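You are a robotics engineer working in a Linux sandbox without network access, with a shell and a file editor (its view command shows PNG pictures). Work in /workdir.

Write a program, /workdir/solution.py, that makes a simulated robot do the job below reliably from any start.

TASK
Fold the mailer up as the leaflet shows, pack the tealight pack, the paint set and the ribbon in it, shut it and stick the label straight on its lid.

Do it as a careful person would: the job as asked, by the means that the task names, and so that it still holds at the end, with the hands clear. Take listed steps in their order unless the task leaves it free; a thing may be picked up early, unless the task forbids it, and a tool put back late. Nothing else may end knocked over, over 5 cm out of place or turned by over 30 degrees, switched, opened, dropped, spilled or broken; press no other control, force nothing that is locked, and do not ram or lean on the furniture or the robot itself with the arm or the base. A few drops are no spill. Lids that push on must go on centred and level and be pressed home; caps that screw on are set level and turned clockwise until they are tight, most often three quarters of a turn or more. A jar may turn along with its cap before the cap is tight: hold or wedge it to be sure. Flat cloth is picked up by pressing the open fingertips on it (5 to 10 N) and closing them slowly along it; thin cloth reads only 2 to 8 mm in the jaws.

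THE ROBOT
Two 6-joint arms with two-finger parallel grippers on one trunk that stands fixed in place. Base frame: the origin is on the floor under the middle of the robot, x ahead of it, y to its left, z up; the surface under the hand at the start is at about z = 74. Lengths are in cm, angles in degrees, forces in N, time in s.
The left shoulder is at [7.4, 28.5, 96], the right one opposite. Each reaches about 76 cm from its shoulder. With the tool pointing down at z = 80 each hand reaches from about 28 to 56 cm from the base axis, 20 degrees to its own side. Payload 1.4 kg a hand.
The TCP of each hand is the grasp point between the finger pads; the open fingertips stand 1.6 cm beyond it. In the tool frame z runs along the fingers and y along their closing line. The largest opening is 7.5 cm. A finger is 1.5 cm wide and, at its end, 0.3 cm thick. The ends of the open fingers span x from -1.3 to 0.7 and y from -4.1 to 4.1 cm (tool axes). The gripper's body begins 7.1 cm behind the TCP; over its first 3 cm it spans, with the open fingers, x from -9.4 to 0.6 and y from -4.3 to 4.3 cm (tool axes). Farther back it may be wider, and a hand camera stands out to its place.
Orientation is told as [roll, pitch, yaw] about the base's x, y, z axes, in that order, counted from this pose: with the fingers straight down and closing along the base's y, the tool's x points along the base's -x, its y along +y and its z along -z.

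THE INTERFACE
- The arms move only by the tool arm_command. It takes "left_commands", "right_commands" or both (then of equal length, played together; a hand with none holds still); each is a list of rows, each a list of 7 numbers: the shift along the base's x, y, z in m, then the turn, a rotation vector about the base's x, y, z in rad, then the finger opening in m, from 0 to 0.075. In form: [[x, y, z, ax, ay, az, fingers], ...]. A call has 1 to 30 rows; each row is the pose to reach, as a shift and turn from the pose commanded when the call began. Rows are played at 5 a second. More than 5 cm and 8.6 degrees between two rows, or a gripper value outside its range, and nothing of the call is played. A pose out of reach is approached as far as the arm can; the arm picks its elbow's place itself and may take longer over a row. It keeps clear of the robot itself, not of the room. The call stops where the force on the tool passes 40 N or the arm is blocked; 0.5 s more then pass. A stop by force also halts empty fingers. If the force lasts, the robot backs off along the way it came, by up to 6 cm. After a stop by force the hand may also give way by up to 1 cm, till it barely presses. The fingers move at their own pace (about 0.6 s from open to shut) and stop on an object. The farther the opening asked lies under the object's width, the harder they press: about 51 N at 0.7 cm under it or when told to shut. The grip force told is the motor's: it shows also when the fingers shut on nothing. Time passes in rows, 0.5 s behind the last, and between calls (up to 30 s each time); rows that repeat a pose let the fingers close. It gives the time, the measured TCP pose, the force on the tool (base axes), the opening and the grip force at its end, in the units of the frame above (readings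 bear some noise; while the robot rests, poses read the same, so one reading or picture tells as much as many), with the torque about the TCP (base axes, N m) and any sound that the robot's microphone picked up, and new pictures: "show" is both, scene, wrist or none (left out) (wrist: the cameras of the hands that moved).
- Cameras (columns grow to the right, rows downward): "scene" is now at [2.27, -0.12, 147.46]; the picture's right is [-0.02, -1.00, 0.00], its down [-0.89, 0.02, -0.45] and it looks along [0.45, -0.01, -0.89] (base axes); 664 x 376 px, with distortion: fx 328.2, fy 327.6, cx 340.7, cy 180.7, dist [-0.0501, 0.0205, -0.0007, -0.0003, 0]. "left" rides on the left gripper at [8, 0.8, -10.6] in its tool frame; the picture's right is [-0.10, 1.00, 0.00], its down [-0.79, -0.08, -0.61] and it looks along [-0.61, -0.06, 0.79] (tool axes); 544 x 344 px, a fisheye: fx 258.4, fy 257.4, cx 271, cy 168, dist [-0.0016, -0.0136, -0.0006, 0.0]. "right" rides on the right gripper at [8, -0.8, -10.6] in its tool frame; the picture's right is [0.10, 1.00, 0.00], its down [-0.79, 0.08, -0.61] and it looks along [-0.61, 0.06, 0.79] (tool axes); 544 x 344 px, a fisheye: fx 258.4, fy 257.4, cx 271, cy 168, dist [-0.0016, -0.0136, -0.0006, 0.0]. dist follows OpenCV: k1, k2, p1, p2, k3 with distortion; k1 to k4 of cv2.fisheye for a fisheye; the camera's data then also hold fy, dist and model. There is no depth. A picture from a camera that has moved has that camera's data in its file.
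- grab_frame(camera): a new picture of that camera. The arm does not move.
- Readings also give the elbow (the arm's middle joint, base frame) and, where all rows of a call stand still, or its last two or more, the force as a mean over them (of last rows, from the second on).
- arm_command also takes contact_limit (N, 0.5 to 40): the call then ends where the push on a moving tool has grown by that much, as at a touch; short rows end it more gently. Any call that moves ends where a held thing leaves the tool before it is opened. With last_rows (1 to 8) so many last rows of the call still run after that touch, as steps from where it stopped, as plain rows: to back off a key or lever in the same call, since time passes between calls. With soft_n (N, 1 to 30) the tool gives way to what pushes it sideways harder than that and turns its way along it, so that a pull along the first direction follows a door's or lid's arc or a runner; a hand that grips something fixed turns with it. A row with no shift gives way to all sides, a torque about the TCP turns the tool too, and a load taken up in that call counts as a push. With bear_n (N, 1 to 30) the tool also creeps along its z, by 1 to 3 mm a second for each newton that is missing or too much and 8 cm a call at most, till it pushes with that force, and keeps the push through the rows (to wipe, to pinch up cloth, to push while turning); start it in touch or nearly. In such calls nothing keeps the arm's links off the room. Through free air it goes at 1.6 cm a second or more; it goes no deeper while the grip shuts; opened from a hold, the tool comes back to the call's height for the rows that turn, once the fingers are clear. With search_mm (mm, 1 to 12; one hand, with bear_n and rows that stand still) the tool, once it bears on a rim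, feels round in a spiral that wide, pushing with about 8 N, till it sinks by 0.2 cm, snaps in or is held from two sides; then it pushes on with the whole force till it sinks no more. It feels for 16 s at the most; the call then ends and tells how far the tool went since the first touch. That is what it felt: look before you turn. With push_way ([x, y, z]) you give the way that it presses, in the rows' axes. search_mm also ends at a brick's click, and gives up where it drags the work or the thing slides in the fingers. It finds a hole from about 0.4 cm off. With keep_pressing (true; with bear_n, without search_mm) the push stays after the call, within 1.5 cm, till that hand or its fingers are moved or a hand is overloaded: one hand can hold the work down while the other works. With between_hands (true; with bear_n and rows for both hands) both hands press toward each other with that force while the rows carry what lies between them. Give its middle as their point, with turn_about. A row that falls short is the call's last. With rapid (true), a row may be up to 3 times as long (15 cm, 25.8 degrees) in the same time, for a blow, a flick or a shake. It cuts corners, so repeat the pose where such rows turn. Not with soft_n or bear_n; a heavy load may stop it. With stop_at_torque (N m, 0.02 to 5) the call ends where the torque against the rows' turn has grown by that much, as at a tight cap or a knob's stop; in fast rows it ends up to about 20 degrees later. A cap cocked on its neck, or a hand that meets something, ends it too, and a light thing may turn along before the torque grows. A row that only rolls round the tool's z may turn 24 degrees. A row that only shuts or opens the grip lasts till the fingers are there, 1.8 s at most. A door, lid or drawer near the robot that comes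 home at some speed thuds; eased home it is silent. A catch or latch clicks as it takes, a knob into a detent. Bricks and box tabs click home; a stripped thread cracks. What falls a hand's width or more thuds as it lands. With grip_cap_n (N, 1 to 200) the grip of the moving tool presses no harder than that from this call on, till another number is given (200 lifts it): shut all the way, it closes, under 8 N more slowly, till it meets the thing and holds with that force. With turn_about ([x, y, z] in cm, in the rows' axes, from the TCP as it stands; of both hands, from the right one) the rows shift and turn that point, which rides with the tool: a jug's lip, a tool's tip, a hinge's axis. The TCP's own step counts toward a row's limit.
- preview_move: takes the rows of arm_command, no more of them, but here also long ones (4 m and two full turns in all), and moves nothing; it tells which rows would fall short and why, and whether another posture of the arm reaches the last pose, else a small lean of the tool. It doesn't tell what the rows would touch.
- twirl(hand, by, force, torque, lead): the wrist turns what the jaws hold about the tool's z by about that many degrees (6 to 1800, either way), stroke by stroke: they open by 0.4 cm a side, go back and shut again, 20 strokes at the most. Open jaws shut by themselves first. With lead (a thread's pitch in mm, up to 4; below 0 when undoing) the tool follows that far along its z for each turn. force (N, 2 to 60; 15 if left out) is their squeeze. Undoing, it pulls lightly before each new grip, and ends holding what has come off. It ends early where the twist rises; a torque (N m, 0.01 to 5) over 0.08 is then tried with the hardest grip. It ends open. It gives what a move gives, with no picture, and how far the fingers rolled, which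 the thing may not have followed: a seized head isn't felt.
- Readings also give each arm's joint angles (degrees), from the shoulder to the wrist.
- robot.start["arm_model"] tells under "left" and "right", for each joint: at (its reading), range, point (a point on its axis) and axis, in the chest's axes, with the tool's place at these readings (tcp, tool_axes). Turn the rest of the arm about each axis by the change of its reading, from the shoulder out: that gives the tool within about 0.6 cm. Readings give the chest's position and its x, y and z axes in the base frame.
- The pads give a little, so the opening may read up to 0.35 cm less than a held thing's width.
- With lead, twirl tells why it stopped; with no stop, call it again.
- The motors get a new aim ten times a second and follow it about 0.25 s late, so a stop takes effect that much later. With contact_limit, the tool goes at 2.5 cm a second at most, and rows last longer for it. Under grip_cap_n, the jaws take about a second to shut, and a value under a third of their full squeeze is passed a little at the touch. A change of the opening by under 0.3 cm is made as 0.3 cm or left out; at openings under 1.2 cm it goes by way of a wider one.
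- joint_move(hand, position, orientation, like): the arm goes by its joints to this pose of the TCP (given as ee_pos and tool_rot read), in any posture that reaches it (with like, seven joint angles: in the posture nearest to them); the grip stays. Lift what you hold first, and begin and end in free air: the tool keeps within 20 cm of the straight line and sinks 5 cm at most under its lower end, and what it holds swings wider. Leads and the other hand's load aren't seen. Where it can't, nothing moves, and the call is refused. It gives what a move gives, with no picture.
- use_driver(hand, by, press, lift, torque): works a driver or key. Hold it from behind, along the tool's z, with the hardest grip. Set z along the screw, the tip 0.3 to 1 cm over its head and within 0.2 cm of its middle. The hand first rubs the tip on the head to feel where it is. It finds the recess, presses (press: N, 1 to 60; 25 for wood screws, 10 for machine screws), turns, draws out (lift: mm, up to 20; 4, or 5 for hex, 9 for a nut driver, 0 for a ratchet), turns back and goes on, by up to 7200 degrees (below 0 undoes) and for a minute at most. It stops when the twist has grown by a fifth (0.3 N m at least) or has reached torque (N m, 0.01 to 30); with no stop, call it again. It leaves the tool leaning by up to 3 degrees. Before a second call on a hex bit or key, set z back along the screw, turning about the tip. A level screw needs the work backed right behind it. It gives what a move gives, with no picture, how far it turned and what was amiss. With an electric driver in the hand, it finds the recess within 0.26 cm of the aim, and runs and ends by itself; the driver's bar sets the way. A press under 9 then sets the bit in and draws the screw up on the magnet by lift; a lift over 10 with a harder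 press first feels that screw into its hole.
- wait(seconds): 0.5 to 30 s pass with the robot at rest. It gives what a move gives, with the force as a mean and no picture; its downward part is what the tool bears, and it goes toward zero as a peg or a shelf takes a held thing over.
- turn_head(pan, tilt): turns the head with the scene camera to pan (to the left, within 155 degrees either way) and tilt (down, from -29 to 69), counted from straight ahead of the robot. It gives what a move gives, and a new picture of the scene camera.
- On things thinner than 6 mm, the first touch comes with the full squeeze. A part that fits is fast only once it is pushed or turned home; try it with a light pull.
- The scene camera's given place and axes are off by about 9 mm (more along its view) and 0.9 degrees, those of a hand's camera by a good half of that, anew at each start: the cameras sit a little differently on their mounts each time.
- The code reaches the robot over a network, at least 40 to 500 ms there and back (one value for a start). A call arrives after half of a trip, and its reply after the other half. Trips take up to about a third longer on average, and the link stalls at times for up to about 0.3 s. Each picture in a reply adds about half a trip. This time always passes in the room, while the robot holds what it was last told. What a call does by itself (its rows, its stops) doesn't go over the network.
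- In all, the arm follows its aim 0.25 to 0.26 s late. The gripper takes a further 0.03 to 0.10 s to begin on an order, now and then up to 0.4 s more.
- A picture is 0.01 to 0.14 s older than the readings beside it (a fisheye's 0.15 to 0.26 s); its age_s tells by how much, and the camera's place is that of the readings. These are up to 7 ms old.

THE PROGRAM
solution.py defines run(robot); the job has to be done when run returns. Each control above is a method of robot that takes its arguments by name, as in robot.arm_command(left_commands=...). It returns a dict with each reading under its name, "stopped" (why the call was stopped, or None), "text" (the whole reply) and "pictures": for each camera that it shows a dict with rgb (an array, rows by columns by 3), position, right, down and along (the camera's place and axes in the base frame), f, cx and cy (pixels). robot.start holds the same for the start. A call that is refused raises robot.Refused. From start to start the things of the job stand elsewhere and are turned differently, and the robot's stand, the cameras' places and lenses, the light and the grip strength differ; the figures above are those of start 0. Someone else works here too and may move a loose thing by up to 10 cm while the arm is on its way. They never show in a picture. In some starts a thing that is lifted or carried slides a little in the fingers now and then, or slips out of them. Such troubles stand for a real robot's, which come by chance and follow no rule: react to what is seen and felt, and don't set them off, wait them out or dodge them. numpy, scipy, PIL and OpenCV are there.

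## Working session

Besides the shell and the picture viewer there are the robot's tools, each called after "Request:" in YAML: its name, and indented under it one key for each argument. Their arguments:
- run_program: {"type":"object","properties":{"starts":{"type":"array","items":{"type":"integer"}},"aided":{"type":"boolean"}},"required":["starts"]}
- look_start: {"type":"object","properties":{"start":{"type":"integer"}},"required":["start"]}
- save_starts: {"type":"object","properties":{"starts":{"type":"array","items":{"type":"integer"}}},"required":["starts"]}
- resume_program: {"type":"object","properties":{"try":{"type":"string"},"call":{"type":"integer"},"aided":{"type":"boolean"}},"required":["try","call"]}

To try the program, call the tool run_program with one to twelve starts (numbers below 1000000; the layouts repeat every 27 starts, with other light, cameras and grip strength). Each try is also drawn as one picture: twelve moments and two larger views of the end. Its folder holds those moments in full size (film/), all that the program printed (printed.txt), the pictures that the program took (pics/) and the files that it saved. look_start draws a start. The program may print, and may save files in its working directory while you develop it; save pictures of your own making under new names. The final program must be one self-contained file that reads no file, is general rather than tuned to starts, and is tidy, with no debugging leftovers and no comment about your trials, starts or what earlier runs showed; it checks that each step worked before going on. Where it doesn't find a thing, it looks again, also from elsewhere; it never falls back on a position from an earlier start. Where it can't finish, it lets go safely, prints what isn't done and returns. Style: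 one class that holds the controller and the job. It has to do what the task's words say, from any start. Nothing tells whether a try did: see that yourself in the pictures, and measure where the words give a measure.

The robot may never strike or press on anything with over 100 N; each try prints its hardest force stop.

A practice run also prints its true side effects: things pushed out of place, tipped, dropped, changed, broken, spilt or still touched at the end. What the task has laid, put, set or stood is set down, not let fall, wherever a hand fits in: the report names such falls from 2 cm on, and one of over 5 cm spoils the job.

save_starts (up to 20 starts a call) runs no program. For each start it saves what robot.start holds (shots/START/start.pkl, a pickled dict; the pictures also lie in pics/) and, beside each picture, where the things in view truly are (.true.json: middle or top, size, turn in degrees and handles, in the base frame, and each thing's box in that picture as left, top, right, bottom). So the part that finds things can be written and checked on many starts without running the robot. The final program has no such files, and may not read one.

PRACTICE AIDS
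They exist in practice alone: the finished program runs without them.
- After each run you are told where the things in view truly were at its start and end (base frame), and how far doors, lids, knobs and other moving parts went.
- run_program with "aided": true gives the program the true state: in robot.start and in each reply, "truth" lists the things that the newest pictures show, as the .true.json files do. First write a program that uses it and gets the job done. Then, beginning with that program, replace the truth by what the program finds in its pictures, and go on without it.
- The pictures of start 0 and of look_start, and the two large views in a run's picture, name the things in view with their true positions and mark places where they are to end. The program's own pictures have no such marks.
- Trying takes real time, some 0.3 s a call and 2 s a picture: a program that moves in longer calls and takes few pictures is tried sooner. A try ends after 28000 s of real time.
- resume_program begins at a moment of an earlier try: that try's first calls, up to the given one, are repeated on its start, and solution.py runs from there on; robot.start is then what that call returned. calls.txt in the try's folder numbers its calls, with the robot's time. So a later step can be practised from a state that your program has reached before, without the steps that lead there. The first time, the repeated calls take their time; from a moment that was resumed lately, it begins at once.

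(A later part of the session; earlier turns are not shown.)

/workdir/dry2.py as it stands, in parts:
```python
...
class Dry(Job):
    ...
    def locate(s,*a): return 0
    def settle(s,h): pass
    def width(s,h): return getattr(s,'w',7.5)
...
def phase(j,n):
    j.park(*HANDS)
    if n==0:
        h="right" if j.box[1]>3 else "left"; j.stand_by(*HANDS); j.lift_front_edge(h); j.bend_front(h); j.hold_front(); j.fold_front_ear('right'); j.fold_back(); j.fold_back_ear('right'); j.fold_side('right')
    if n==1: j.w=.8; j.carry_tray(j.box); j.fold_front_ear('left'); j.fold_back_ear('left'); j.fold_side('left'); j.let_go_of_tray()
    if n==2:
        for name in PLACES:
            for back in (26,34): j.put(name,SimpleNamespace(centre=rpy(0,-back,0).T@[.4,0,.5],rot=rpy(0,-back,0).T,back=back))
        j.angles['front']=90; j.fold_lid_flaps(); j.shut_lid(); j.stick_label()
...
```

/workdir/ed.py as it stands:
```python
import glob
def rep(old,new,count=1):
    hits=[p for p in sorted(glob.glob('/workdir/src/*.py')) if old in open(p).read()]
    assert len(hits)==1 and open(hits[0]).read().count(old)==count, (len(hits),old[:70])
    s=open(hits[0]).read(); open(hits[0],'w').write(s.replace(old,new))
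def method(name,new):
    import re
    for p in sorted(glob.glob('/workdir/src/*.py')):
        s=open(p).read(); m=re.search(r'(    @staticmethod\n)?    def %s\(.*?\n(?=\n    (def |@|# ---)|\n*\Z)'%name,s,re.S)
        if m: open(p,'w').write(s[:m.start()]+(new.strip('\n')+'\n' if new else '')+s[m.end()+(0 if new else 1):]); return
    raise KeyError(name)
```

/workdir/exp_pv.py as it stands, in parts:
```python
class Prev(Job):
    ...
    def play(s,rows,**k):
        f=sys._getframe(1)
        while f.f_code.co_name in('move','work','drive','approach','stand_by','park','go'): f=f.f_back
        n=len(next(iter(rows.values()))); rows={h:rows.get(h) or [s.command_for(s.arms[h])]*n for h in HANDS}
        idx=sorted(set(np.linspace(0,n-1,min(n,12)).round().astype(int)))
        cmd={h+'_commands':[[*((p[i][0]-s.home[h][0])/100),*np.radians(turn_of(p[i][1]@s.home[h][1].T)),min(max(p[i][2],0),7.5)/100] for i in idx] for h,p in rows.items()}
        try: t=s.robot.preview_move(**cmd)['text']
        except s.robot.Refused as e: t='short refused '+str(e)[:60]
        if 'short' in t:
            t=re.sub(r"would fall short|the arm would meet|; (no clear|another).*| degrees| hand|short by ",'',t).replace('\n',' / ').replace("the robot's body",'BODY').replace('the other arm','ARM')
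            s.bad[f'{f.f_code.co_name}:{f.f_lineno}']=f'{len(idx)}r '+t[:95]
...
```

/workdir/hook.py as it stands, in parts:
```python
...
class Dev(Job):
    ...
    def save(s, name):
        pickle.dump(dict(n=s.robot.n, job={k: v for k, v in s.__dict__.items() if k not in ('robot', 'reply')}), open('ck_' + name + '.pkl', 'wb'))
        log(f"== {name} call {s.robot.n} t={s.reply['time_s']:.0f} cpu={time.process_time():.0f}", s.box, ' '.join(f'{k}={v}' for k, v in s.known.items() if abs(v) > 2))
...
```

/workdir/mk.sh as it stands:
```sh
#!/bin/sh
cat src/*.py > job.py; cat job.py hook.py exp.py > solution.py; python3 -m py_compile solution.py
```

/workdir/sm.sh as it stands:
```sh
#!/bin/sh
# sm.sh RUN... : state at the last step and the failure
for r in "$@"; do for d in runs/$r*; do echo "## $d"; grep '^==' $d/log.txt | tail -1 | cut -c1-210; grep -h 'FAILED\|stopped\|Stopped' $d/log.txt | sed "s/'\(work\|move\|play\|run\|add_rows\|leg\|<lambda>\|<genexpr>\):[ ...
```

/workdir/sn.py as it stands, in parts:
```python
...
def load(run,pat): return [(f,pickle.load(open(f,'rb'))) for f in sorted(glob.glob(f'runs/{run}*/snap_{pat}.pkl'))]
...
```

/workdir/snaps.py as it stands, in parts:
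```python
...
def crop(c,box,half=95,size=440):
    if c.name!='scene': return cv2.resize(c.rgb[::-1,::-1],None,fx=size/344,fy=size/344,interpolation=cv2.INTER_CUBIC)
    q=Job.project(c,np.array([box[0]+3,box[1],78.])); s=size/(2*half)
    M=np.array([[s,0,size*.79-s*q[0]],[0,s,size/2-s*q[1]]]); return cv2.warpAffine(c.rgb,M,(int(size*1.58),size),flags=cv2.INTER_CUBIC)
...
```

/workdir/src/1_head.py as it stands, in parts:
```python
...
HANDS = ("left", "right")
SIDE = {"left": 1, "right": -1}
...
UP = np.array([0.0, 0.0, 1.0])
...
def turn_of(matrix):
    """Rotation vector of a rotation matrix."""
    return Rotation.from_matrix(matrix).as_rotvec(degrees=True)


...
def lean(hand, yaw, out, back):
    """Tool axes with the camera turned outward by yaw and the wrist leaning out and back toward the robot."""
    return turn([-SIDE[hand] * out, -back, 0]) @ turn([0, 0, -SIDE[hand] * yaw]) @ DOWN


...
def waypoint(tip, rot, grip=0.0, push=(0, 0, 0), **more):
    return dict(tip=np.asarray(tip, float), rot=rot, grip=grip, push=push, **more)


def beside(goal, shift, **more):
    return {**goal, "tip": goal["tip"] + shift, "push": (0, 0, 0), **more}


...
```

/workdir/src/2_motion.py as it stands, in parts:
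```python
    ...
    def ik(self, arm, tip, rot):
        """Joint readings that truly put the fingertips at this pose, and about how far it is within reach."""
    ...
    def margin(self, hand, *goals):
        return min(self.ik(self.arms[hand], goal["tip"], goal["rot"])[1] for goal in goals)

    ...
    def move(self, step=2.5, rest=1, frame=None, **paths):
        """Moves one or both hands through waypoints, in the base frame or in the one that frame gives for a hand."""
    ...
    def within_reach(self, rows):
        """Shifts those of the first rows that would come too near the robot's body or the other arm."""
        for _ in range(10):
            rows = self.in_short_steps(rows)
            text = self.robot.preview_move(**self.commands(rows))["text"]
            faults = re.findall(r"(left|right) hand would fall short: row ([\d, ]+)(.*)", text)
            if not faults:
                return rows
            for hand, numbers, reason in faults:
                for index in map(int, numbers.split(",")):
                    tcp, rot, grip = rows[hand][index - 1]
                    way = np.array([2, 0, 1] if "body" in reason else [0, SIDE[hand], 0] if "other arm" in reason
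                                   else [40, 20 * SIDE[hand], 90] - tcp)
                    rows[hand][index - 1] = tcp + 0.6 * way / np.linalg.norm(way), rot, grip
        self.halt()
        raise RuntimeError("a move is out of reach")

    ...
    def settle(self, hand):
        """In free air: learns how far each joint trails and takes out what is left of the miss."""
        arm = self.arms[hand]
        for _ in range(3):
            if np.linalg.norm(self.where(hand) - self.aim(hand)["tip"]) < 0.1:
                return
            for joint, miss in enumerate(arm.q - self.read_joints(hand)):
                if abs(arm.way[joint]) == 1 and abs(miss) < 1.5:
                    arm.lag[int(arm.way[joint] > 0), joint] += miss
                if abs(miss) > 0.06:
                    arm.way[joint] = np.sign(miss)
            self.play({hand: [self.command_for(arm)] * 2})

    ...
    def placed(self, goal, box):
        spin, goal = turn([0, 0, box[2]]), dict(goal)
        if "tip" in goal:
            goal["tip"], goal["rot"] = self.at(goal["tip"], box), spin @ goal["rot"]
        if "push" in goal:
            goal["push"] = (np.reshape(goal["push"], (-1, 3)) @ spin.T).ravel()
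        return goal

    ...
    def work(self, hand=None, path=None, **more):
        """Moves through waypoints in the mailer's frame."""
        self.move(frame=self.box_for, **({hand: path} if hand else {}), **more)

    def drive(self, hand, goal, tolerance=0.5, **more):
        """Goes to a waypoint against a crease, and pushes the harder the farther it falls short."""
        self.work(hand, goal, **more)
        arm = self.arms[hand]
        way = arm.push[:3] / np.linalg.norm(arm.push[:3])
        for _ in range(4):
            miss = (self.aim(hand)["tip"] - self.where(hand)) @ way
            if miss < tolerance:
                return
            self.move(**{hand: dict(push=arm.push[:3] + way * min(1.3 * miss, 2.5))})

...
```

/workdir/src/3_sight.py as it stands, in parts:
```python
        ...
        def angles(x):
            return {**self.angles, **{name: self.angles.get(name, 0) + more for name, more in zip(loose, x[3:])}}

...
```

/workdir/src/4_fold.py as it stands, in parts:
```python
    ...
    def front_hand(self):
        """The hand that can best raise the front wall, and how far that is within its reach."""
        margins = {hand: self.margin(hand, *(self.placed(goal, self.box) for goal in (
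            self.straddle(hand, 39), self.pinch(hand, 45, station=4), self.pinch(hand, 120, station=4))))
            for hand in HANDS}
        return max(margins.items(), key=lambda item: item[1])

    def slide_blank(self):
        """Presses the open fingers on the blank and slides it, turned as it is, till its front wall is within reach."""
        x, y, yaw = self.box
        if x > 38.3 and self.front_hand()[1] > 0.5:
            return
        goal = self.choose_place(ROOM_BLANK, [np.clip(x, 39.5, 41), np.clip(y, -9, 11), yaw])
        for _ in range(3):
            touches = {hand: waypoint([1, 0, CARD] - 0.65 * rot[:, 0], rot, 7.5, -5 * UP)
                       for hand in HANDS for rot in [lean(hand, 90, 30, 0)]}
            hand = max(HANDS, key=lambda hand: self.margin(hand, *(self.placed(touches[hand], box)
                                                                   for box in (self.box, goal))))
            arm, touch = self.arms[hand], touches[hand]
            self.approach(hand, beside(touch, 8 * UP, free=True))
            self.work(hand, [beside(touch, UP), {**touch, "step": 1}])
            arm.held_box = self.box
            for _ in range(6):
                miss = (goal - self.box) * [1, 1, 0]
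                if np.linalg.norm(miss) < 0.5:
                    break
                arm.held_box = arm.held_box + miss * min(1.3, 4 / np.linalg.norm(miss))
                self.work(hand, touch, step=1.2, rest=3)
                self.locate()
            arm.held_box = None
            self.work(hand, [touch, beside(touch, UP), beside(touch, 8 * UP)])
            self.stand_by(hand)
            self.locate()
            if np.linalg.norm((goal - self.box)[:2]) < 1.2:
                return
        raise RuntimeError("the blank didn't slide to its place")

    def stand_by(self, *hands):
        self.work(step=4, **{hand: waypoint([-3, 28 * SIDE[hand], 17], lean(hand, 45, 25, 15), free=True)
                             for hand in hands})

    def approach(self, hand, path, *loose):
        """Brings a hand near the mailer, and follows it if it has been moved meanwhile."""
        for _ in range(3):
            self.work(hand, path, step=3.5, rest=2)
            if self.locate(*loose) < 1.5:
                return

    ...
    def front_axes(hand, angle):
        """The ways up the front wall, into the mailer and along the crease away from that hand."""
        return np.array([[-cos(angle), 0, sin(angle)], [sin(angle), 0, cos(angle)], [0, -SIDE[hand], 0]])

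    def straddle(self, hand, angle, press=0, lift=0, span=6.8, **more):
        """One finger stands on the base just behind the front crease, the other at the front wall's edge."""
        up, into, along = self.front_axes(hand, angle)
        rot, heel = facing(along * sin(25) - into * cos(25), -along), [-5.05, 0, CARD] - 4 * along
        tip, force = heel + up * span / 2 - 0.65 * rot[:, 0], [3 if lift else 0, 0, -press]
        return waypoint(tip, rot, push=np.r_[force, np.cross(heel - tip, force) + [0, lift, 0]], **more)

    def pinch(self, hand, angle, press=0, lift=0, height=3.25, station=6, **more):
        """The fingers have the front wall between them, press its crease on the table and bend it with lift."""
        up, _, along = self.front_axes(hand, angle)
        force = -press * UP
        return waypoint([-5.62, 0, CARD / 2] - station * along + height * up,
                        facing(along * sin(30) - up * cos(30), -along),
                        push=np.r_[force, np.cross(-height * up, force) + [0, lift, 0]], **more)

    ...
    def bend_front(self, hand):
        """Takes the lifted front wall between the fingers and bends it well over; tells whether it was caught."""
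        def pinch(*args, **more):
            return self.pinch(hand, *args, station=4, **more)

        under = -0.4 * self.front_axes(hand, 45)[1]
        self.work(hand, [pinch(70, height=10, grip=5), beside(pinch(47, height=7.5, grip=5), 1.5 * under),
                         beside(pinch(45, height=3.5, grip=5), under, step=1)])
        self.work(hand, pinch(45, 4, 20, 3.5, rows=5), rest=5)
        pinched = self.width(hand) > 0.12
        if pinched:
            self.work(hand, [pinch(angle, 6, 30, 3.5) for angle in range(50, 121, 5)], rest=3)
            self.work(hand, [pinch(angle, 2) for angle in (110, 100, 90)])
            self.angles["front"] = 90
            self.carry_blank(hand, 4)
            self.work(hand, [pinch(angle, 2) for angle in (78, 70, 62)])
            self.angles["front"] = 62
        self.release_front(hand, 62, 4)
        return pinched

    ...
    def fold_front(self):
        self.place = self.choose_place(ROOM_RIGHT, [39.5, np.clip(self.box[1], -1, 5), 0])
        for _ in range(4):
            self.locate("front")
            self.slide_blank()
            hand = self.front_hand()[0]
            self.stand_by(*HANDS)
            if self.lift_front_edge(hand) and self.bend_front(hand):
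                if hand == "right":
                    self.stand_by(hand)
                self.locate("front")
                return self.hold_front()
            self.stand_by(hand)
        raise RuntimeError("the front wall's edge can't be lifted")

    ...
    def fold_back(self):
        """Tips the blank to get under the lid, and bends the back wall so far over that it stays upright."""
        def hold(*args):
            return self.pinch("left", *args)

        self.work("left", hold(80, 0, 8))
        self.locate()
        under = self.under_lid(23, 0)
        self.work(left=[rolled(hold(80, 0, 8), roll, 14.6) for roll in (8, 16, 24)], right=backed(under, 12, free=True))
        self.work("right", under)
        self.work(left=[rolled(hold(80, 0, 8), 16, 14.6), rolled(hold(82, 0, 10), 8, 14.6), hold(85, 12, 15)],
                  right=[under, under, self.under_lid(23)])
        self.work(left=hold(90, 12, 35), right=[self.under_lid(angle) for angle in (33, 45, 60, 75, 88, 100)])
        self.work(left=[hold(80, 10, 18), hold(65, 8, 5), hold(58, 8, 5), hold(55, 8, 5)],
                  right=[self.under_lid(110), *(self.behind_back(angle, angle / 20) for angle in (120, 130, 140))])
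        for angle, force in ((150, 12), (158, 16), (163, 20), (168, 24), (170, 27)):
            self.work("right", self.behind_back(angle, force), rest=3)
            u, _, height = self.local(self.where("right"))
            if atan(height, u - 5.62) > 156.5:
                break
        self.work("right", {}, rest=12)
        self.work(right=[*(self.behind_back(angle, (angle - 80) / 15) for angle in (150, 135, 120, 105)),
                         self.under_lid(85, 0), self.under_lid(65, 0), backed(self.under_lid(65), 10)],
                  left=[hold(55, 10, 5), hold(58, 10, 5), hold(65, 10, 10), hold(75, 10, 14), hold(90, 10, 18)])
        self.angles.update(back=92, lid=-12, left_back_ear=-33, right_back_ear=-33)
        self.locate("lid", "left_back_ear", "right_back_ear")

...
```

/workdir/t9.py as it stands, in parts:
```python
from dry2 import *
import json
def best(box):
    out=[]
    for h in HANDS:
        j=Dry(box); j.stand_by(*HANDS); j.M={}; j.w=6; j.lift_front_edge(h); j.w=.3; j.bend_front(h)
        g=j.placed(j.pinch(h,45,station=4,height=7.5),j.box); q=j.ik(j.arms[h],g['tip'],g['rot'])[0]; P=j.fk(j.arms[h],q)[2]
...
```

```bash
cd /workdir; python3 - <<'E'
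from dry2 import *
import json
R=[]
for n in range(27):
    T=[]
    for c in('scene','left','right'):
        t=json.load(open(f'shots/{n}/pics/000_{c}.true.json')); T+=t if isinstance(t,list) else t.get('things',t)
    m=[a for a in T if a['name']=='mailer'][0]; R.append(((m['yaw']+270)%360-180,n,m['centre'][:2]))
for yaw,n,(x,y) in sorted(R):
    b=[x-.3,y,yaw] if x>38.6 else [39.5,np.clip(y,-9,11),yaw]; j=Dry(b)
    r={h:[j.margin(h,j.placed(g,b)) for g in(j.straddle(h,39),j.straddle(h,48),j.straddle(h,57),j.pinch(h,120,station=4))] for h in HANDS}; h=max(r,key=lambda h:r[h][2])
    if min(r[h])<2.5: print(n,np.round(b),h,np.round(r[h],1),np.round(j.ik(j.arms[h],*[j.placed(j.straddle(h,57),b)[k] for k in('tip','rot')])[0]))
E
python3 -c "
from PIL import Image; im=Image.open('runs/091_start0/film.png'); w,h=im.size; im.crop((0,h*6//10,w,h)).save('view/a.png')"
```

```text
20 [ 42.  -8. -22.] right [ 9.8  6.4  2.4 11.7] [ 16.  65.  71.  78.  37. -56.]
3 [ 41. -13. -19.] right [ 8.4  4.9  1.2 10.5] [ 10.  64.  75.  83.  42. -67.]
21 [ 43.  12. -18.] right [ 3.2  1.1 -1.3  5.5] [ 37.  89.  19.  82.  30. -27.]
7 [ 40.  -5. -14.] right [ 9.1  5.5  1.5 11.4] [ 21.  67.  69.  82.  38. -60.]
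25 [ 40.   8. -11.] right [ 6.4  3.6 -0.1  8.5] [ 35.  83.  32.  88.  33. -43.]
14 [ 40.  11. -10.] right [ 4.2  1.6 -1.2  6.4] [ 38.  89.  19.  93.  32. -39.]
18 [40.  9. -9.] right [ 5.   2.2 -2.   7. ] [ 37.  90.  19.  96.  33. -44.]
12 [44. -8. -8.] right [ 4.4  0.3 -4.8  6.8] [ 17.  83.  36. 107.  46. -72.]
22 [40. -6. -6.] right [ 6.5  2.7 -1.4  8.7] [ 21.  72.  58.  94.  44. -69.]
1 [40. -2. -2.] right [ 5.5  1.5 -3.3  7.9] [ 26.  80.  43. 101.  43. -68.]
4 [40.  2.  1.] left [ 5.2  1.2 -3.7  7.6] [ 26.  80.  42. 103.  44. -69.]
10 [40. -3.  1.] right [ 4.6  0.6 -4.3  6.8] [ 25.  81.  41. 105.  46. -72.]
11 [38.  8.  1.] left [ 5.5  1.8 -2.1  7.5] [ 20.  72.  60.  96.  48. -75.]
8 [40. -5.  2.] right [ 4.3  0.3 -4.2  6.4] [ 23.  80.  44. 105.  48. -75.]
0 [40.  4.  4.] left [ 6.   2.2 -2.2  8.3] [ 23.  75.  52.  97.  44. -69.]
5 [42. -4.  4.] left [ 3.9 -1.3 -5.3  5.6] [ 30.  91.  19. 109.  39. -61.]
17 [44. -3.  6.] left [ 3.  -3.  -5.2  4.6] [ 28.  91.  19. 109.  39. -61.]
24 [40. 11.  8.] left [ 6.3  2.8 -1.   8.3] [ 15.  69.  67.  92.  47. -73.]
16 [40. -2. 12.] left [ 9.2  5.6  1.2 11.3] [ 29.  73.  55.  83.  35. -51.]
15 [46. -3. 21.] left [ 5.8  3.1 -0.5  7.9] [ 27.  87.  25.  90.  32. -40.]
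26 [45. -8. 23.] left [ 4.5  2.4 -0.   6.8] [ 33.  89.  19.  81.  30. -26.]
2 [ 42. -15.  26.] left [4.  2.8 1.4 6.3] [41. 78. 41. 51. 30. -4.]
13 [46. -4. 28.] left [6.8 4.7 2.4 9. ] [ 28.  75.  49.  65.  30. -24.]
```

View /workdir/view/a.png

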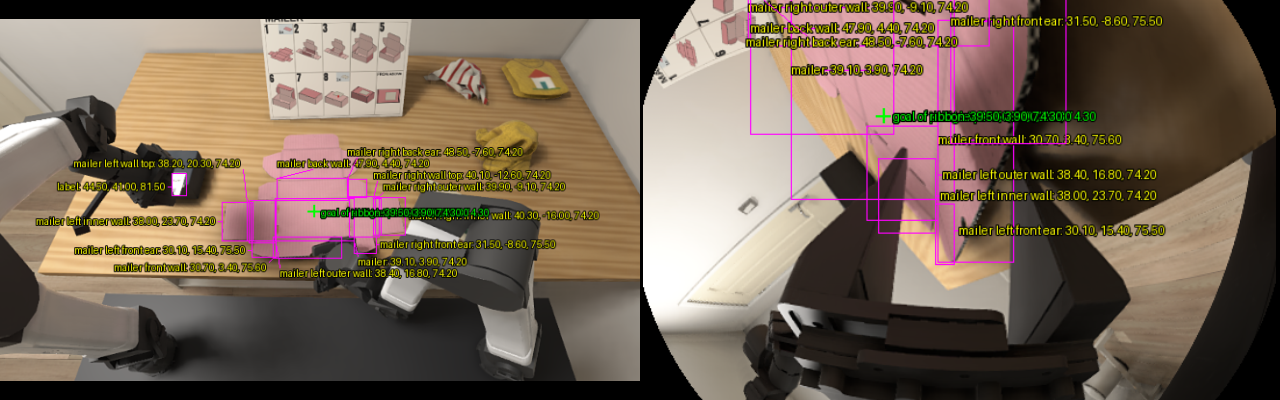

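```bash
cd /workdir; python3 - <<'E'
from ed import *
method('commands','''
    def commands(self, rows, margin=0.0):
        """The first rows as arm_command takes them, or nearer to the robot by a margin."""
        def row(origin, axes, tcp, rot, grip):
            return [*((tcp - origin - [margin, 0, margin / 2]) / 100), *np.radians(turn_of(rot @ axes.T)),
                    np.clip(grip, 0, 7.5) / 100]

        return {hand + "_commands": [row(*self.arms[hand].sent, *pose) for pose in poses[:30]]
                for hand, poses in rows.items()}
''')
rep('self.robot.preview_move(**self.commands(rows))','self.robot.preview_move(**self.commands(rows, 0.6))')
method('stand_by','''
    def stand_by(self, *hands):
        """Takes hands aside, out of the scene camera's view of the mailer."""
        self.move(step=4, frame=lambda hand: [np.clip(self.box[0], 38, 42), np.clip(self.box[1], -8, 8), 0],
                  **{hand: waypoint([-3, 28 * SIDE[hand], 17], lean(hand, 45, 25, 15), free=True) for hand in hands})
''')
method('lift_front_edge','''
    def lift_front_edge(self, hand, tilt):
        """Nips the flat front wall between its edge and the base and tilts it up; tells whether it came."""
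        top = next((angle for angle in (51, 47, 43)
                    if self.margin(hand, self.placed(self.straddle(hand, angle), self.box)) > 0.5), 39)
        flat = self.straddle(hand, tilt, span=7.2, grip=7.4)
        self.approach(hand, beside(flat, 7 * UP, free=True), "front")
        self.work(hand, beside(flat, 1.5 * UP))
        self.settle(hand)
        self.work(hand, [{**flat, "step": 1}, self.straddle(hand, tilt, 20, span=7.2, grip=7.4)])
        self.work(hand, dict(grip=0), rest=6, grip_cap_n=8)
        self.work(hand, [self.straddle(hand, angle, 20, min(28, 10 + 2 * angle), rows=3)
                         for angle in np.linspace(3, top, 8)], rest=10)
        lifted = self.width(hand) > 5
        self.work(hand, self.straddle(hand, top, 10, grip=7.5), rest=4, grip_cap_n=200)
        self.work(hand, [self.straddle(hand, top, grip=7.5), beside(self.straddle(hand, 30, grip=7.5), 5 * UP)])
        self.angles["front"] = 25 if lifted else 8
        self.locate("front")
        return self.angles["front"] > 15
''')
rep('''        under = -0.4 * self.front_axes(hand, 45)[1]
        self.work(hand, [pinch(70, height=10, grip=5), beside(pinch(47, height=7.5, grip=5), 1.5 * under),
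                         beside(pinch(45, height=3.5, grip=5), under, step=1)])
        self.work(hand, pinch(45, 4, 20, 3.5, rows=5), rest=5)
''','''        slope = np.clip(self.angles["front"] + 29, 48, 60)
        under = -0.8 * self.front_axes(hand, slope)[1]
        self.work(hand, [pinch(70, height=10, grip=5.4), beside(pinch(slope, height=7.3, grip=5.4), 1.4 * under),
                         beside(pinch(slope, height=3.5, grip=5.4), under, step=1)])
        self.work(hand, pinch(slope, 2, 20, 3.5, rows=5), rest=5)
''')
rep('for angle in range(50, 121, 5)], rest=3)','for angle in range(65, 121, 5)], rest=3)')
rep('''        for _ in range(4):
            self.locate("front")
            self.slide_blank()''','''        for tilt in (-5, -7, -3.5, -6):
            self.locate("front")
            self.slide_blank()''')
rep('self.lift_front_edge(hand) and','self.lift_front_edge(hand, tilt) and')
rep('self.straddle(hand, 39), self.pinch(hand, 45, station=4)','self.straddle(hand, 43), self.pinch(hand, 55, station=4)')
rep('if x > 38.3 and self.front_hand()[1] > 0.5:','if x > 38.8 and self.front_hand()[1] > 0:')
rep('[np.clip(x, 39.5, 41), np.clip(y, -9, 11), yaw]','[40, np.clip(y, -9, 9), yaw]')
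rep('''        for _ in range(3):
            touches =''','''        for _ in range(3):
            if np.linalg.norm((goal - self.box)[:2]) < 1.2:
                return
            touches =''')
rep('''            self.locate()
            if np.linalg.norm((goal - self.box)[:2]) < 1.2:
                return
        raise RuntimeError("the blank didn't slide to its place")''','''            self.locate()
        raise RuntimeError("the blank didn't slide to its place")''')
rep('''hold(65, 8, 5), hold(58, 8, 5), hold(55, 8, 5)],''','''hold(65, 8, 5), hold(58, 6, 5), hold(56, 4, 5)],''')
rep('''left=[hold(55, 10, 5), hold(58, 10, 5), hold(65, 10, 10),''','''left=[hold(56, 4, 5), hold(60, 7, 5), hold(66, 10, 10),''')
E
sed -i 's/lift_front_edge(\([hn]\))/lift_front_edge(\1,-5)/' dry2.py t9.py exp_pv.py; ./mk.sh
```

```text
(no output)
```

Request:
run_program:
  starts: [0,2,9,14]
  aided: true

```text
start 0: the program ran to its end; ended at 546 s after 352 calls; force stops 1, the hardest at 46 N; side effects: parcel front is still touched; parcel right inner is still touched; picture: runs/092_start0/film.png
truly, at the start (base frame, cm): mailer middle [35.5, 4.3, 74.1], turned -86.0 degrees; tealight pack middle [34.2, -44.4, 75.9], turned -28.0 degrees; mailer inside top [35.9, 4.3, 74.3], turned -86.0 degrees; paint set middle [38.8, -36.7, 75.9], turned -35.0 degrees; ribbon middle [43.3, -28.9, 75.8], turned -31.0 degrees; label middle [44.5, 41.0, 81.5], turned -90.0 degrees; mailer front wall middle [26.8, 3.7, 74.1], turned to 0.0 degrees (shut 90.0, open 0.0); mailer left front ear middle [26.1, 15.7, 74.1], turned to -0.0 degrees (shut 90.0, open 0.0); mailer right front ear middle [27.7, -8.3, 74.1], turned to -0.0 degrees (shut 90.0, open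 0.0); mailer right inner wall middle [36.8, -15.6, 74.1], turned to 0.0 degrees (shut 90.0, open 0.0); mailer right wall top middle [36.6, -12.2, 74.1], turned to 0.0 degrees (shut 90.0, open 0.0); mailer left outer wall middle [34.6, 17.2, 74.1], turned to -0.0 degrees (shut 90.0, open 0.0); mailer right outer wall middle [36.4, -8.7, 74.1], turned to -0.0 degrees (shut 90.0, open 0.0); mailer back wall middle [44.3, 4.9, 74.1], turned to -0.0 degrees (shut 90.0, open 0.0); mailer left wall top middle [34.4, 20.7, 74.1], turned to 0.0 degrees (shut 90.0, open 0.0); project board middle [38.8, -36.7, 74.4], turned -31.0 degrees
truly, at the end (base frame, cm): mailer middle [40.5, 5.3, 74.2], turned -86.0 degrees; mailer inside top [40.9, 5.3, 74.3], turned -86.0 degrees; paint set middle [38.8, -36.7, 75.9], turned -35.0 degrees; ribbon middle [43.3, -28.9, 75.8], turned -31.0 degrees; label middle [44.5, 41.0, 81.5], turned -90.0 degrees; mailer right inner wall middle [41.2, -6.2, 79.9], turned to 75.9 degrees (shut 90.0, open 0.0); mailer right front ear middle [38.0, -4.4, 77.1], turned to 87.8 degrees (shut 90.0, open 0.0); mailer left front ear middle [34.1, 16.9, 77.2], turned to -0.5 degrees (shut 90.0, open 0.0); mailer front wall middle [34.9, 5.0, 77.3], turned to 91.9 degrees (shut 90.0, open 0.0); mailer right wall top middle [41.4, -9.2, 78.8], turned to 46.2 degrees (shut 90.0, open 0.0); mailer right outer wall middle [41.2, -6.9, 76.3], turned to 41.7 degrees (shut 90.0, open 0.0); mailer right back ear middle [44.1, -4.1, 77.1], turned to 87.6 degrees (shut 90.0, open 0.0); mailer left outer wall middle [39.6, 18.3, 74.2], turned to 0.6 degrees (shut 90.0, open 0.0); mailer right lid wing middle [48.0, -5.2, 85.9], turned to -2.4 degrees (shut 90.0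, open 0.0); mailer left wall top middle [39.4, 21.8, 74.2], turned to 1.2 degrees (shut 90.0, open 0.0); mailer back wall middle [46.0, 5.7, 77.3], turned to 91.6 degrees (shut 90.0, open 0.0)
truly, parts that move: mailer front wall turns from 90 (shut) to 0 (open) degrees: 0 at the start, 0 to 117.5 on the way, 91.9 at the end; mailer left front ear turns from 90 (shut) to 0 (open) degrees: -0 at the start, -0.5 to -0 on the way, -0.5 at the end; mailer right front ear turns from 90 (shut) to 0 (open) degrees: -0 at the start, -0 to 169.9 on the way, 87.8 at the end; mailer right inner wall turns from 90 (shut) to 0 (open) degrees: 0 at the start, 0 to 123 on the way, 75.9 at the end; mailer right wall top turns from 90 (shut) to 0 (open) degrees: 0 at the start, 0 to 67.5 on the way, 46.2 at the end; mailer left outer wall turns from 90 (shut) to 0 (open) degrees: -0 at the start, -0 to 2.5 on the way, 0.6 at the end; mailer right outer wall turns from 90 (shut) to 0 (open) degrees: -0 at the start, -0 to 90.5 on the way, 41.7 at the end; mailer back wall turns from 90 (shut) to 0 (open) degrees: -0 at the start, -0.2 to 162.5 on the way, 91.6 at the end

start 2: the program ran to its end; ended at 230 s after 173 calls; force stops 0; side effects: none; picture: runs/092_start2/film.png
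truly, at the start (base frame, cm): mailer middle [42.1, -15.1, 74.1], turned -64.0 degrees; tealight pack middle [37.3, -41.8, 75.9], turned -108.0 degrees; mailer inside top [42.4, -14.9, 74.3], turned -64.0 degrees; paint set middle [45.7, -45.0, 75.9], turned -115.0 degrees; ribbon middle [54.1, -48.1, 75.8], turned -111.0 degrees; label middle [49.5, 26.0, 81.5], turned -90.0 degrees; mailer left inner wall middle [33.3, 2.8, 74.1], turned to 0.0 degrees (shut 90.0, open 0.0); mailer left wall top middle [34.8, -0.3, 74.1], turned to 0.0 degrees (shut 90.0, open 0.0); mailer left front ear middle [29.0, -8.1, 74.1], turned to -0.0 degrees (shut 90.0, open 0.0); mailer left outer wall middle [36.4, -3.4, 74.1], turned to -0.0 degrees (shut 90.0, open 0.0); mailer left back ear middle [44.6, -0.5, 74.1], turned to 0.0 degrees (shut 90.0, open 0.0); mailer front wall middle [34.2, -19.0, 74.1], turned to 0.0 degrees (shut 90.0, open 0.0); mailer back wall middle [50.0, -11.2, 74.1], turned to -0.0 degrees (shut 90.0, open 0.0); mailer left lid wing middle [52.9, 2.5, 74.1], turned to 0.0 degrees (shut 90.0, open 0.0); project board middle [45.7, -45.0, 74.4], turned -111.0 degrees; mailer lid middle [57.7, -7.5, 74.1], turned to -0.0 degrees (shut 90.0, open 0.0)
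truly, at the end (base frame, cm): mailer middle [41.7, -14.5, 74.2], turned -65.0 degrees; tealight pack middle [37.3, -41.8, 75.9], turned -108.0 degrees; mailer inside top [42.1, -14.3, 74.3], turned -65.0 degrees; paint set middle [45.7, -45.0, 75.9], turned -115.0 degrees; ribbon middle [54.1, -48.1, 75.8], turned -111.0 degrees; label middle [49.5, 26.0, 81.5], turned -90.0 degrees; mailer right front ear middle [39.1, -29.0, 74.7], turned to 0.1 degrees (shut 90.0, open 0.0); project board middle [45.7, -45.0, 74.4], turned -111.0 degrees; mailer right inner wall middle [50.2, -32.5, 74.2], turned to -0.0 degrees (shut 90.0, open 0.0); mailer right wall top middle [48.8, -29.4, 74.2], turned to -0.0 degrees (shut 90.0, open 0.0); mailer right outer wall middle [47.3, -26.3, 74.2], turned to 0.1 degrees (shut 90.0, open 0.0); label feeder middle [54.5, 26.0, 77.7], turned -90.0 degrees; mailer left inner wall middle [33.3, 3.5, 74.2], turned to 0.0 degrees (shut 90.0, open 0.0); mailer front wall middle [33.9, -18.2, 74.7], turned to 9.9 degrees (shut 90.0, open 0.0); mailer left wall top middle [34.7, 0.4, 74.2], turned to 0.0 degrees (shut 90.0, open 0.0); mailer left back ear middle [44.5, 0.0, 74.2], turned to 0.0 degrees (shut 90.0, open 0.0)
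truly, parts that move: mailer left inner wall turns from 90 (shut) to 0 (open) degrees: 0 at the start, 0 to 0 on the way, 0 at the end; mailer left wall top turns from 90 (shut) to 0 (open) degrees: 0 at the start, 0 to 0 on the way, 0 at the end; mailer left front ear turns from 90 (shut) to 0 (open) degrees: -0 at the start, -0 to -0 on the way, 0 at the end; mailer left outer wall turns from 90 (shut) to 0 (open) degrees: -0 at the start, -0 to 0.1 on the way, 0.1 at the end; mailer left back ear turns from 90 (shut) to 0 (open) degrees: 0 at the start, 0 to 0 on the way, 0 at the end; mailer front wall turns from 90 (shut) to 0 (open) degrees: 0 at the start, 0 to 9.9 on the way, 9.9 at the end; mailer back wall turns from 90 (shut) to 0 (open) degrees: -0 at the start, -0 to -0 on the way, -0 at the end; mailer left lid wing turns from 90 (shut) to 0 (open) degrees: 0 at the start, 0 to 0 on the way, 0 at the end

start 9: the program ran to its end; ended at 275 s after 233 calls; force stops 1, the hardest at 44 N; side effects: parcel front is still touched; parcel right inner is still touched; picture: runs/092_start9/film.png
truly, at the start (base frame, cm): mailer middle [40.0, 1.7, 74.1], turned -66.0 degrees; tealight pack middle [63.8, -29.8, 75.9], turned 107.0 degrees; mailer inside top [40.3, 1.8, 74.3], turned -66.0 degrees; paint set middle [55.1, -32.1, 75.9], turned 100.0 degrees; ribbon middle [46.4, -34.3, 75.8], turned 104.0 degrees; label middle [49.5, 41.0, 81.5], turned -90.0 degrees; mailer left front ear middle [27.2, 9.2, 74.1], turned to -0.0 degrees (shut 90.0, open 0.0); mailer left outer wall middle [34.7, 13.6, 74.1], turned to -0.0 degrees (shut 90.0, open 0.0); mailer left wall top middle [33.3, 16.8, 74.1], turned to 0.0 degrees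 (shut 90.0, open 0.0); mailer front wall middle [31.9, -1.9, 74.1], turned to 0.0 degrees (shut 90.0, open 0.0); mailer left inner wall middle [31.9, 19.9, 74.1], turned to 0.0 degrees (shut 90.0, open 0.0); mailer left back ear middle [43.1, 16.1, 74.1], turned to 0.0 degrees (shut 90.0, open 0.0); mailer back wall middle [48.0, 5.2, 74.1], turned to -0.0 degrees (shut 90.0, open 0.0); mailer right front ear middle [36.8, -12.8, 74.1], turned to -0.0 degrees (shut 90.0, open 0.0); mailer right outer wall middle [45.2, -10.2, 74.1], turned to -0.0 degrees (shut 90.0, open 0.0); mailer left lid wing middle [51.5, 18.8, 74.1], turned to 0.0 degrees (shut 90.0, open 0.0)
truly, at the end (base frame, cm): mailer middle [41.3, 2.2, 74.2], turned -86.0 degrees; tealight pack middle [63.8, -29.8, 75.9], turned 107.0 degrees; mailer inside top [41.7, 2.3, 74.3], turned -86.0 degrees; paint set middle [55.1, -32.1, 75.9], turned 100.0 degrees; ribbon middle [46.4, -34.3, 75.8], turned 104.0 degrees; mailer right inner wall middle [42.1, -7.6, 80.4], turned to 76.9 degrees (shut 90.0, open 0.0); mailer left front ear middle [34.8, 13.8, 77.2], turned to -1.4 degrees (shut 90.0, open 0.0); mailer right front ear middle [38.9, -7.3, 77.2], turned to 93.4 degrees (shut 90.0, open 0.0); mailer right wall top middle [42.3, -10.8, 79.9], turned to 41.5 degrees (shut 90.0, open 0.0); mailer right outer wall middle [42.2, -9.2, 76.9], turned to 58.6 degrees (shut 90.0, open 0.0); mailer front wall middle [35.7, 1.8, 77.3], turned to 90.2 degrees (shut 90.0, open 0.0); mailer right back ear middle [45.4, -6.4, 77.3], turned to 102.4 degrees (shut 90.0, open 0.0); mailer left outer wall middle [40.4, 15.2, 74.2], turned to 0.6 degrees (shut 90.0, open 0.0); mailer right lid wing middle [49.0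, -8.2, 85.9], turned to -2.6 degrees (shut 90.0, open 0.0); mailer left wall top middle [40.1, 18.7, 74.2], turned to 1.2 degrees (shut 90.0, open 0.0); mailer left back ear middle [47.1, 14.5, 77.1], turned to -20.4 degrees (shut 90.0, open 0.0)
truly, parts that move: mailer left front ear turns from 90 (shut) to 0 (open) degrees: -0 at the start, -1.4 to -0 on the way, -1.4 at the end; mailer left outer wall turns from 90 (shut) to 0 (open) degrees: -0 at the start, -0 to 2.4 on the way, 0.6 at the end; mailer left wall top turns from 90 (shut) to 0 (open) degrees: 0 at the start, 0 to 11.3 on the way, 1.2 at the end; mailer front wall turns from 90 (shut) to 0 (open) degrees: 0 at the start, 0 to 117.4 on the way, 90.2 at the end; mailer left inner wall turns from 90 (shut) to 0 (open) degrees: 0 at the start, 0 to 10.1 on the way, 6.3 at the end; mailer left back ear turns from 90 (shut) to 0 (open) degrees: 0 at the start, -20.5 to 1.2 on the way, -20.4 at the end; mailer back wall turns from 90 (shut) to 0 (open) degrees: -0 at the start, -0.5 to 152.3 on the way, 86.3 at the end; mailer right front ear turns from 90 (shut) to 0 (open) degrees: -0 at the start, -0 to 170.7 on the way, 93.4 at the end

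start 14: the program ran to its end; ended at 368 s after 322 calls; force stops 1, the hardest at 43 N; side effects: parcel front is still touched; parcel right front ear is still touched; parcel right back ear is still touched; picture: runs/092_start14/film.png
truly, at the start (base frame, cm): mailer middle [32.1, 11.3, 74.1], turned -100.0 degrees; tealight pack middle [30.1, -22.8, 75.9], turned -103.0 degrees; mailer inside top [32.5, 11.2, 74.3], turned -100.0 degrees; paint set middle [38.7, -25.3, 75.9], turned -110.0 degrees; ribbon middle [47.4, -27.7, 75.8], turned -106.0 degrees; label middle [39.5, 46.0, 81.5], turned -90.0 degrees; mailer front wall middle [23.5, 12.7, 74.1], turned to 0.0 degrees (shut 90.0, open 0.0); mailer back wall middle [40.8, 9.8, 74.1], turned to -0.0 degrees (shut 90.0, open 0.0); mailer right outer wall middle [30.0, -1.5, 74.1], turned to -0.0 degrees (shut 90.0, open 0.0); mailer left outer wall middle [34.3, 24.1, 74.1], turned to -0.0 degrees (shut 90.0, open 0.0); mailer right front ear middle [21.6, 0.9, 74.1], turned to -0.0 degrees (shut 90.0, open 0.0); mailer left front ear middle [25.6, 24.6, 74.1], turned to -0.0 degrees (shut 90.0, open 0.0); mailer right back ear middle [38.7, -2.0, 74.1], turned to 0.0 degrees (shut 90.0, open 0.0); mailer left back ear middle [42.7, 21.7, 74.1], turned to 0.0 degrees (shut 90.0, open 0.0); mailer right wall top middle [29.4, -5.0, 74.1], turned to 0.0 degrees (shut 90.0, open 0.0); mailer left wall top middle [34.9, 27.5, 74.1], turned to 0.0 degrees (shut 90.0, open 0.0)
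truly, at the end (base frame, cm): mailer middle [40.2, 7.0, 74.2], turned -86.0 degrees; tealight pack middle [30.1, -22.8, 75.9], turned -103.0 degrees; mailer inside top [40.6, 7.0, 74.4], turned -86.0 degrees; paint set middle [38.7, -25.3, 75.9], turned -110.0 degrees; ribbon middle [47.4, -27.7, 75.8], turned -106.0 degrees; label middle [39.5, 46.0, 81.5], turned -90.0 degrees; mailer right front ear middle [37.7, -3.2, 77.4], turned to 77.2 degrees (shut 90.0, open 0.0); mailer right back ear middle [44.1, -1.8, 77.3], turned to 98.1 degrees (shut 90.0, open 0.0); mailer right inner wall middle [41.3, -6.8, 79.7], turned to 57.5 degrees (shut 90.0, open 0.0); mailer right outer wall middle [41.2, -5.7, 75.5], turned to 22.1 degrees (shut 90.0, open 0.0); mailer left front ear middle [33.5, 18.5, 77.2], turned to -0.3 degrees (shut 90.0, open 0.0); mailer front wall middle [34.5, 6.6, 77.4], turned to 88.0 degrees (shut 90.0, open 0.0); mailer right wall top middle [41.5, -8.7, 77.1], turned to 50.1 degrees (shut 90.0, open 0.0); mailer left outer wall middle [39.2, 20.0, 74.2], turned to 0.7 degrees (shut 90.0, open 0.0); mailer right lid wing middle [48.1, -3.4, 85.9], turned to -2.7 degrees (shut 90.0, open 0.0); mailer back wall middle [45.9, 7.5, 77.4], turned to 90.1 degrees (shut 90.0, open 0.0)
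truly, parts that move: mailer front wall turns from 90 (shut) to 0 (open) degrees: 0 at the start, 0 to 117.9 on the way, 88 at the end; mailer back wall turns from 90 (shut) to 0 (open) degrees: -0 at the start, -1.1 to 162.1 on the way, 90.1 at the end; mailer right outer wall turns from 90 (shut) to 0 (open) degrees: -0 at the start, -0 to 90.4 on the way, 22.1 at the end; mailer left outer wall turns from 90 (shut) to 0 (open) degrees: -0 at the start, -0 to 2.6 on the way, 0.7 at the end; mailer right front ear turns from 90 (shut) to 0 (open) degrees: -0 at the start, -0 to 169.3 on the way, 77.2 at the end; mailer left front ear turns from 90 (shut) to 0 (open) degrees: -0 at the start, -0.4 to 0.1 on the way, -0.3 at the end; mailer right back ear turns from 90 (shut) to 0 (open) degrees: 0 at the start, -76.5 to 164.7 on the way, 98.1 at the end; mailer left back ear turns from 90 (shut) to 0 (open) degrees: 0 at the start, -39.4 to 1.4 on the way, -39.4 at the end
```

```bash
cd /workdir; ./sm.sh 092
```

```text
## runs/092_start0
== rside call 286 t=457 cpu=15 [40.2   4.73  0.7 ] lbe=-43 B=92 L=-10 F=90 rbe=93 rfe=95
[351] press_tabs:1117  ri=75 rt=46 ro=41 | d[1.0,-0.1,3] R[0.5,-9.1,6.8]F[-1,-1,1]g2.9/0 stopped in row 2 (right hand): the force on the tool passed its limit at 46 N (the reading
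FAILED ['fold_side:1122', 'press_tabs:1117', ] RuntimeError('a move was cut short: stopped in row 2 (right hand): the force on the tool passed its limit at 46 N (the readings are from after the stop); the commanded pose is now the measured one')
## runs/092_start14
== rside call 288 t=334 cpu=16 [38.07  6.29 -0.85] lbe=-39 F=91 B=92 L=-8 rfe=93 rbe=90 rw=-3
[321] press_tabs:1117  rfe=77 rbe=98 ri=58 ro=22 F=88 rt=50 B=90 | d[1.5,-0.2,3] R[2.3,-9.5,3.9]F[1,1,0]g0.0/0 stopped in row 3 (right hand): the force on the tool passed its limit at 43 N (the reading
FAILED ['fold_side:1122', 'press_tabs:1117', ] RuntimeError('a move was cut short: stopped in row 3 (right hand): the force on the tool passed its limit at 43 N (the readings are from after the stop); the commanded pose is now the measured one')
## runs/092_start2
== front call 57 t=76 cpu=10 [ 41.33 -14.82  26.22] 
FAILED ['fold_front:978'] RuntimeError("the front wall's edge can't be lifted")
## runs/092_start9
== rside call 192 t=234 cpu=17 [37.2   0.9  -2.08] lbe=-20 rfe=93 B=89 L=-4 F=92 rbe=88 rw=-3
[232] press_tabs:1116  ri=77 rfe=94 rt=42 ro=59 rbe=102 | d[1.3,0.6,4] R[-0.5,-9.0,6.9]F[-1,-1,2]g3.8/0 stopped in row 5 (right hand): the force on the tool passed its limit at 44 N (the reading
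FAILED ['fold_side:1122', 'press_tabs:1116', ] RuntimeError('a move was cut short: stopped in row 5 (right hand): the force on the tool passed its limit at 44 N (the readings are from after the stop); the commanded pose is now the measured one')
```

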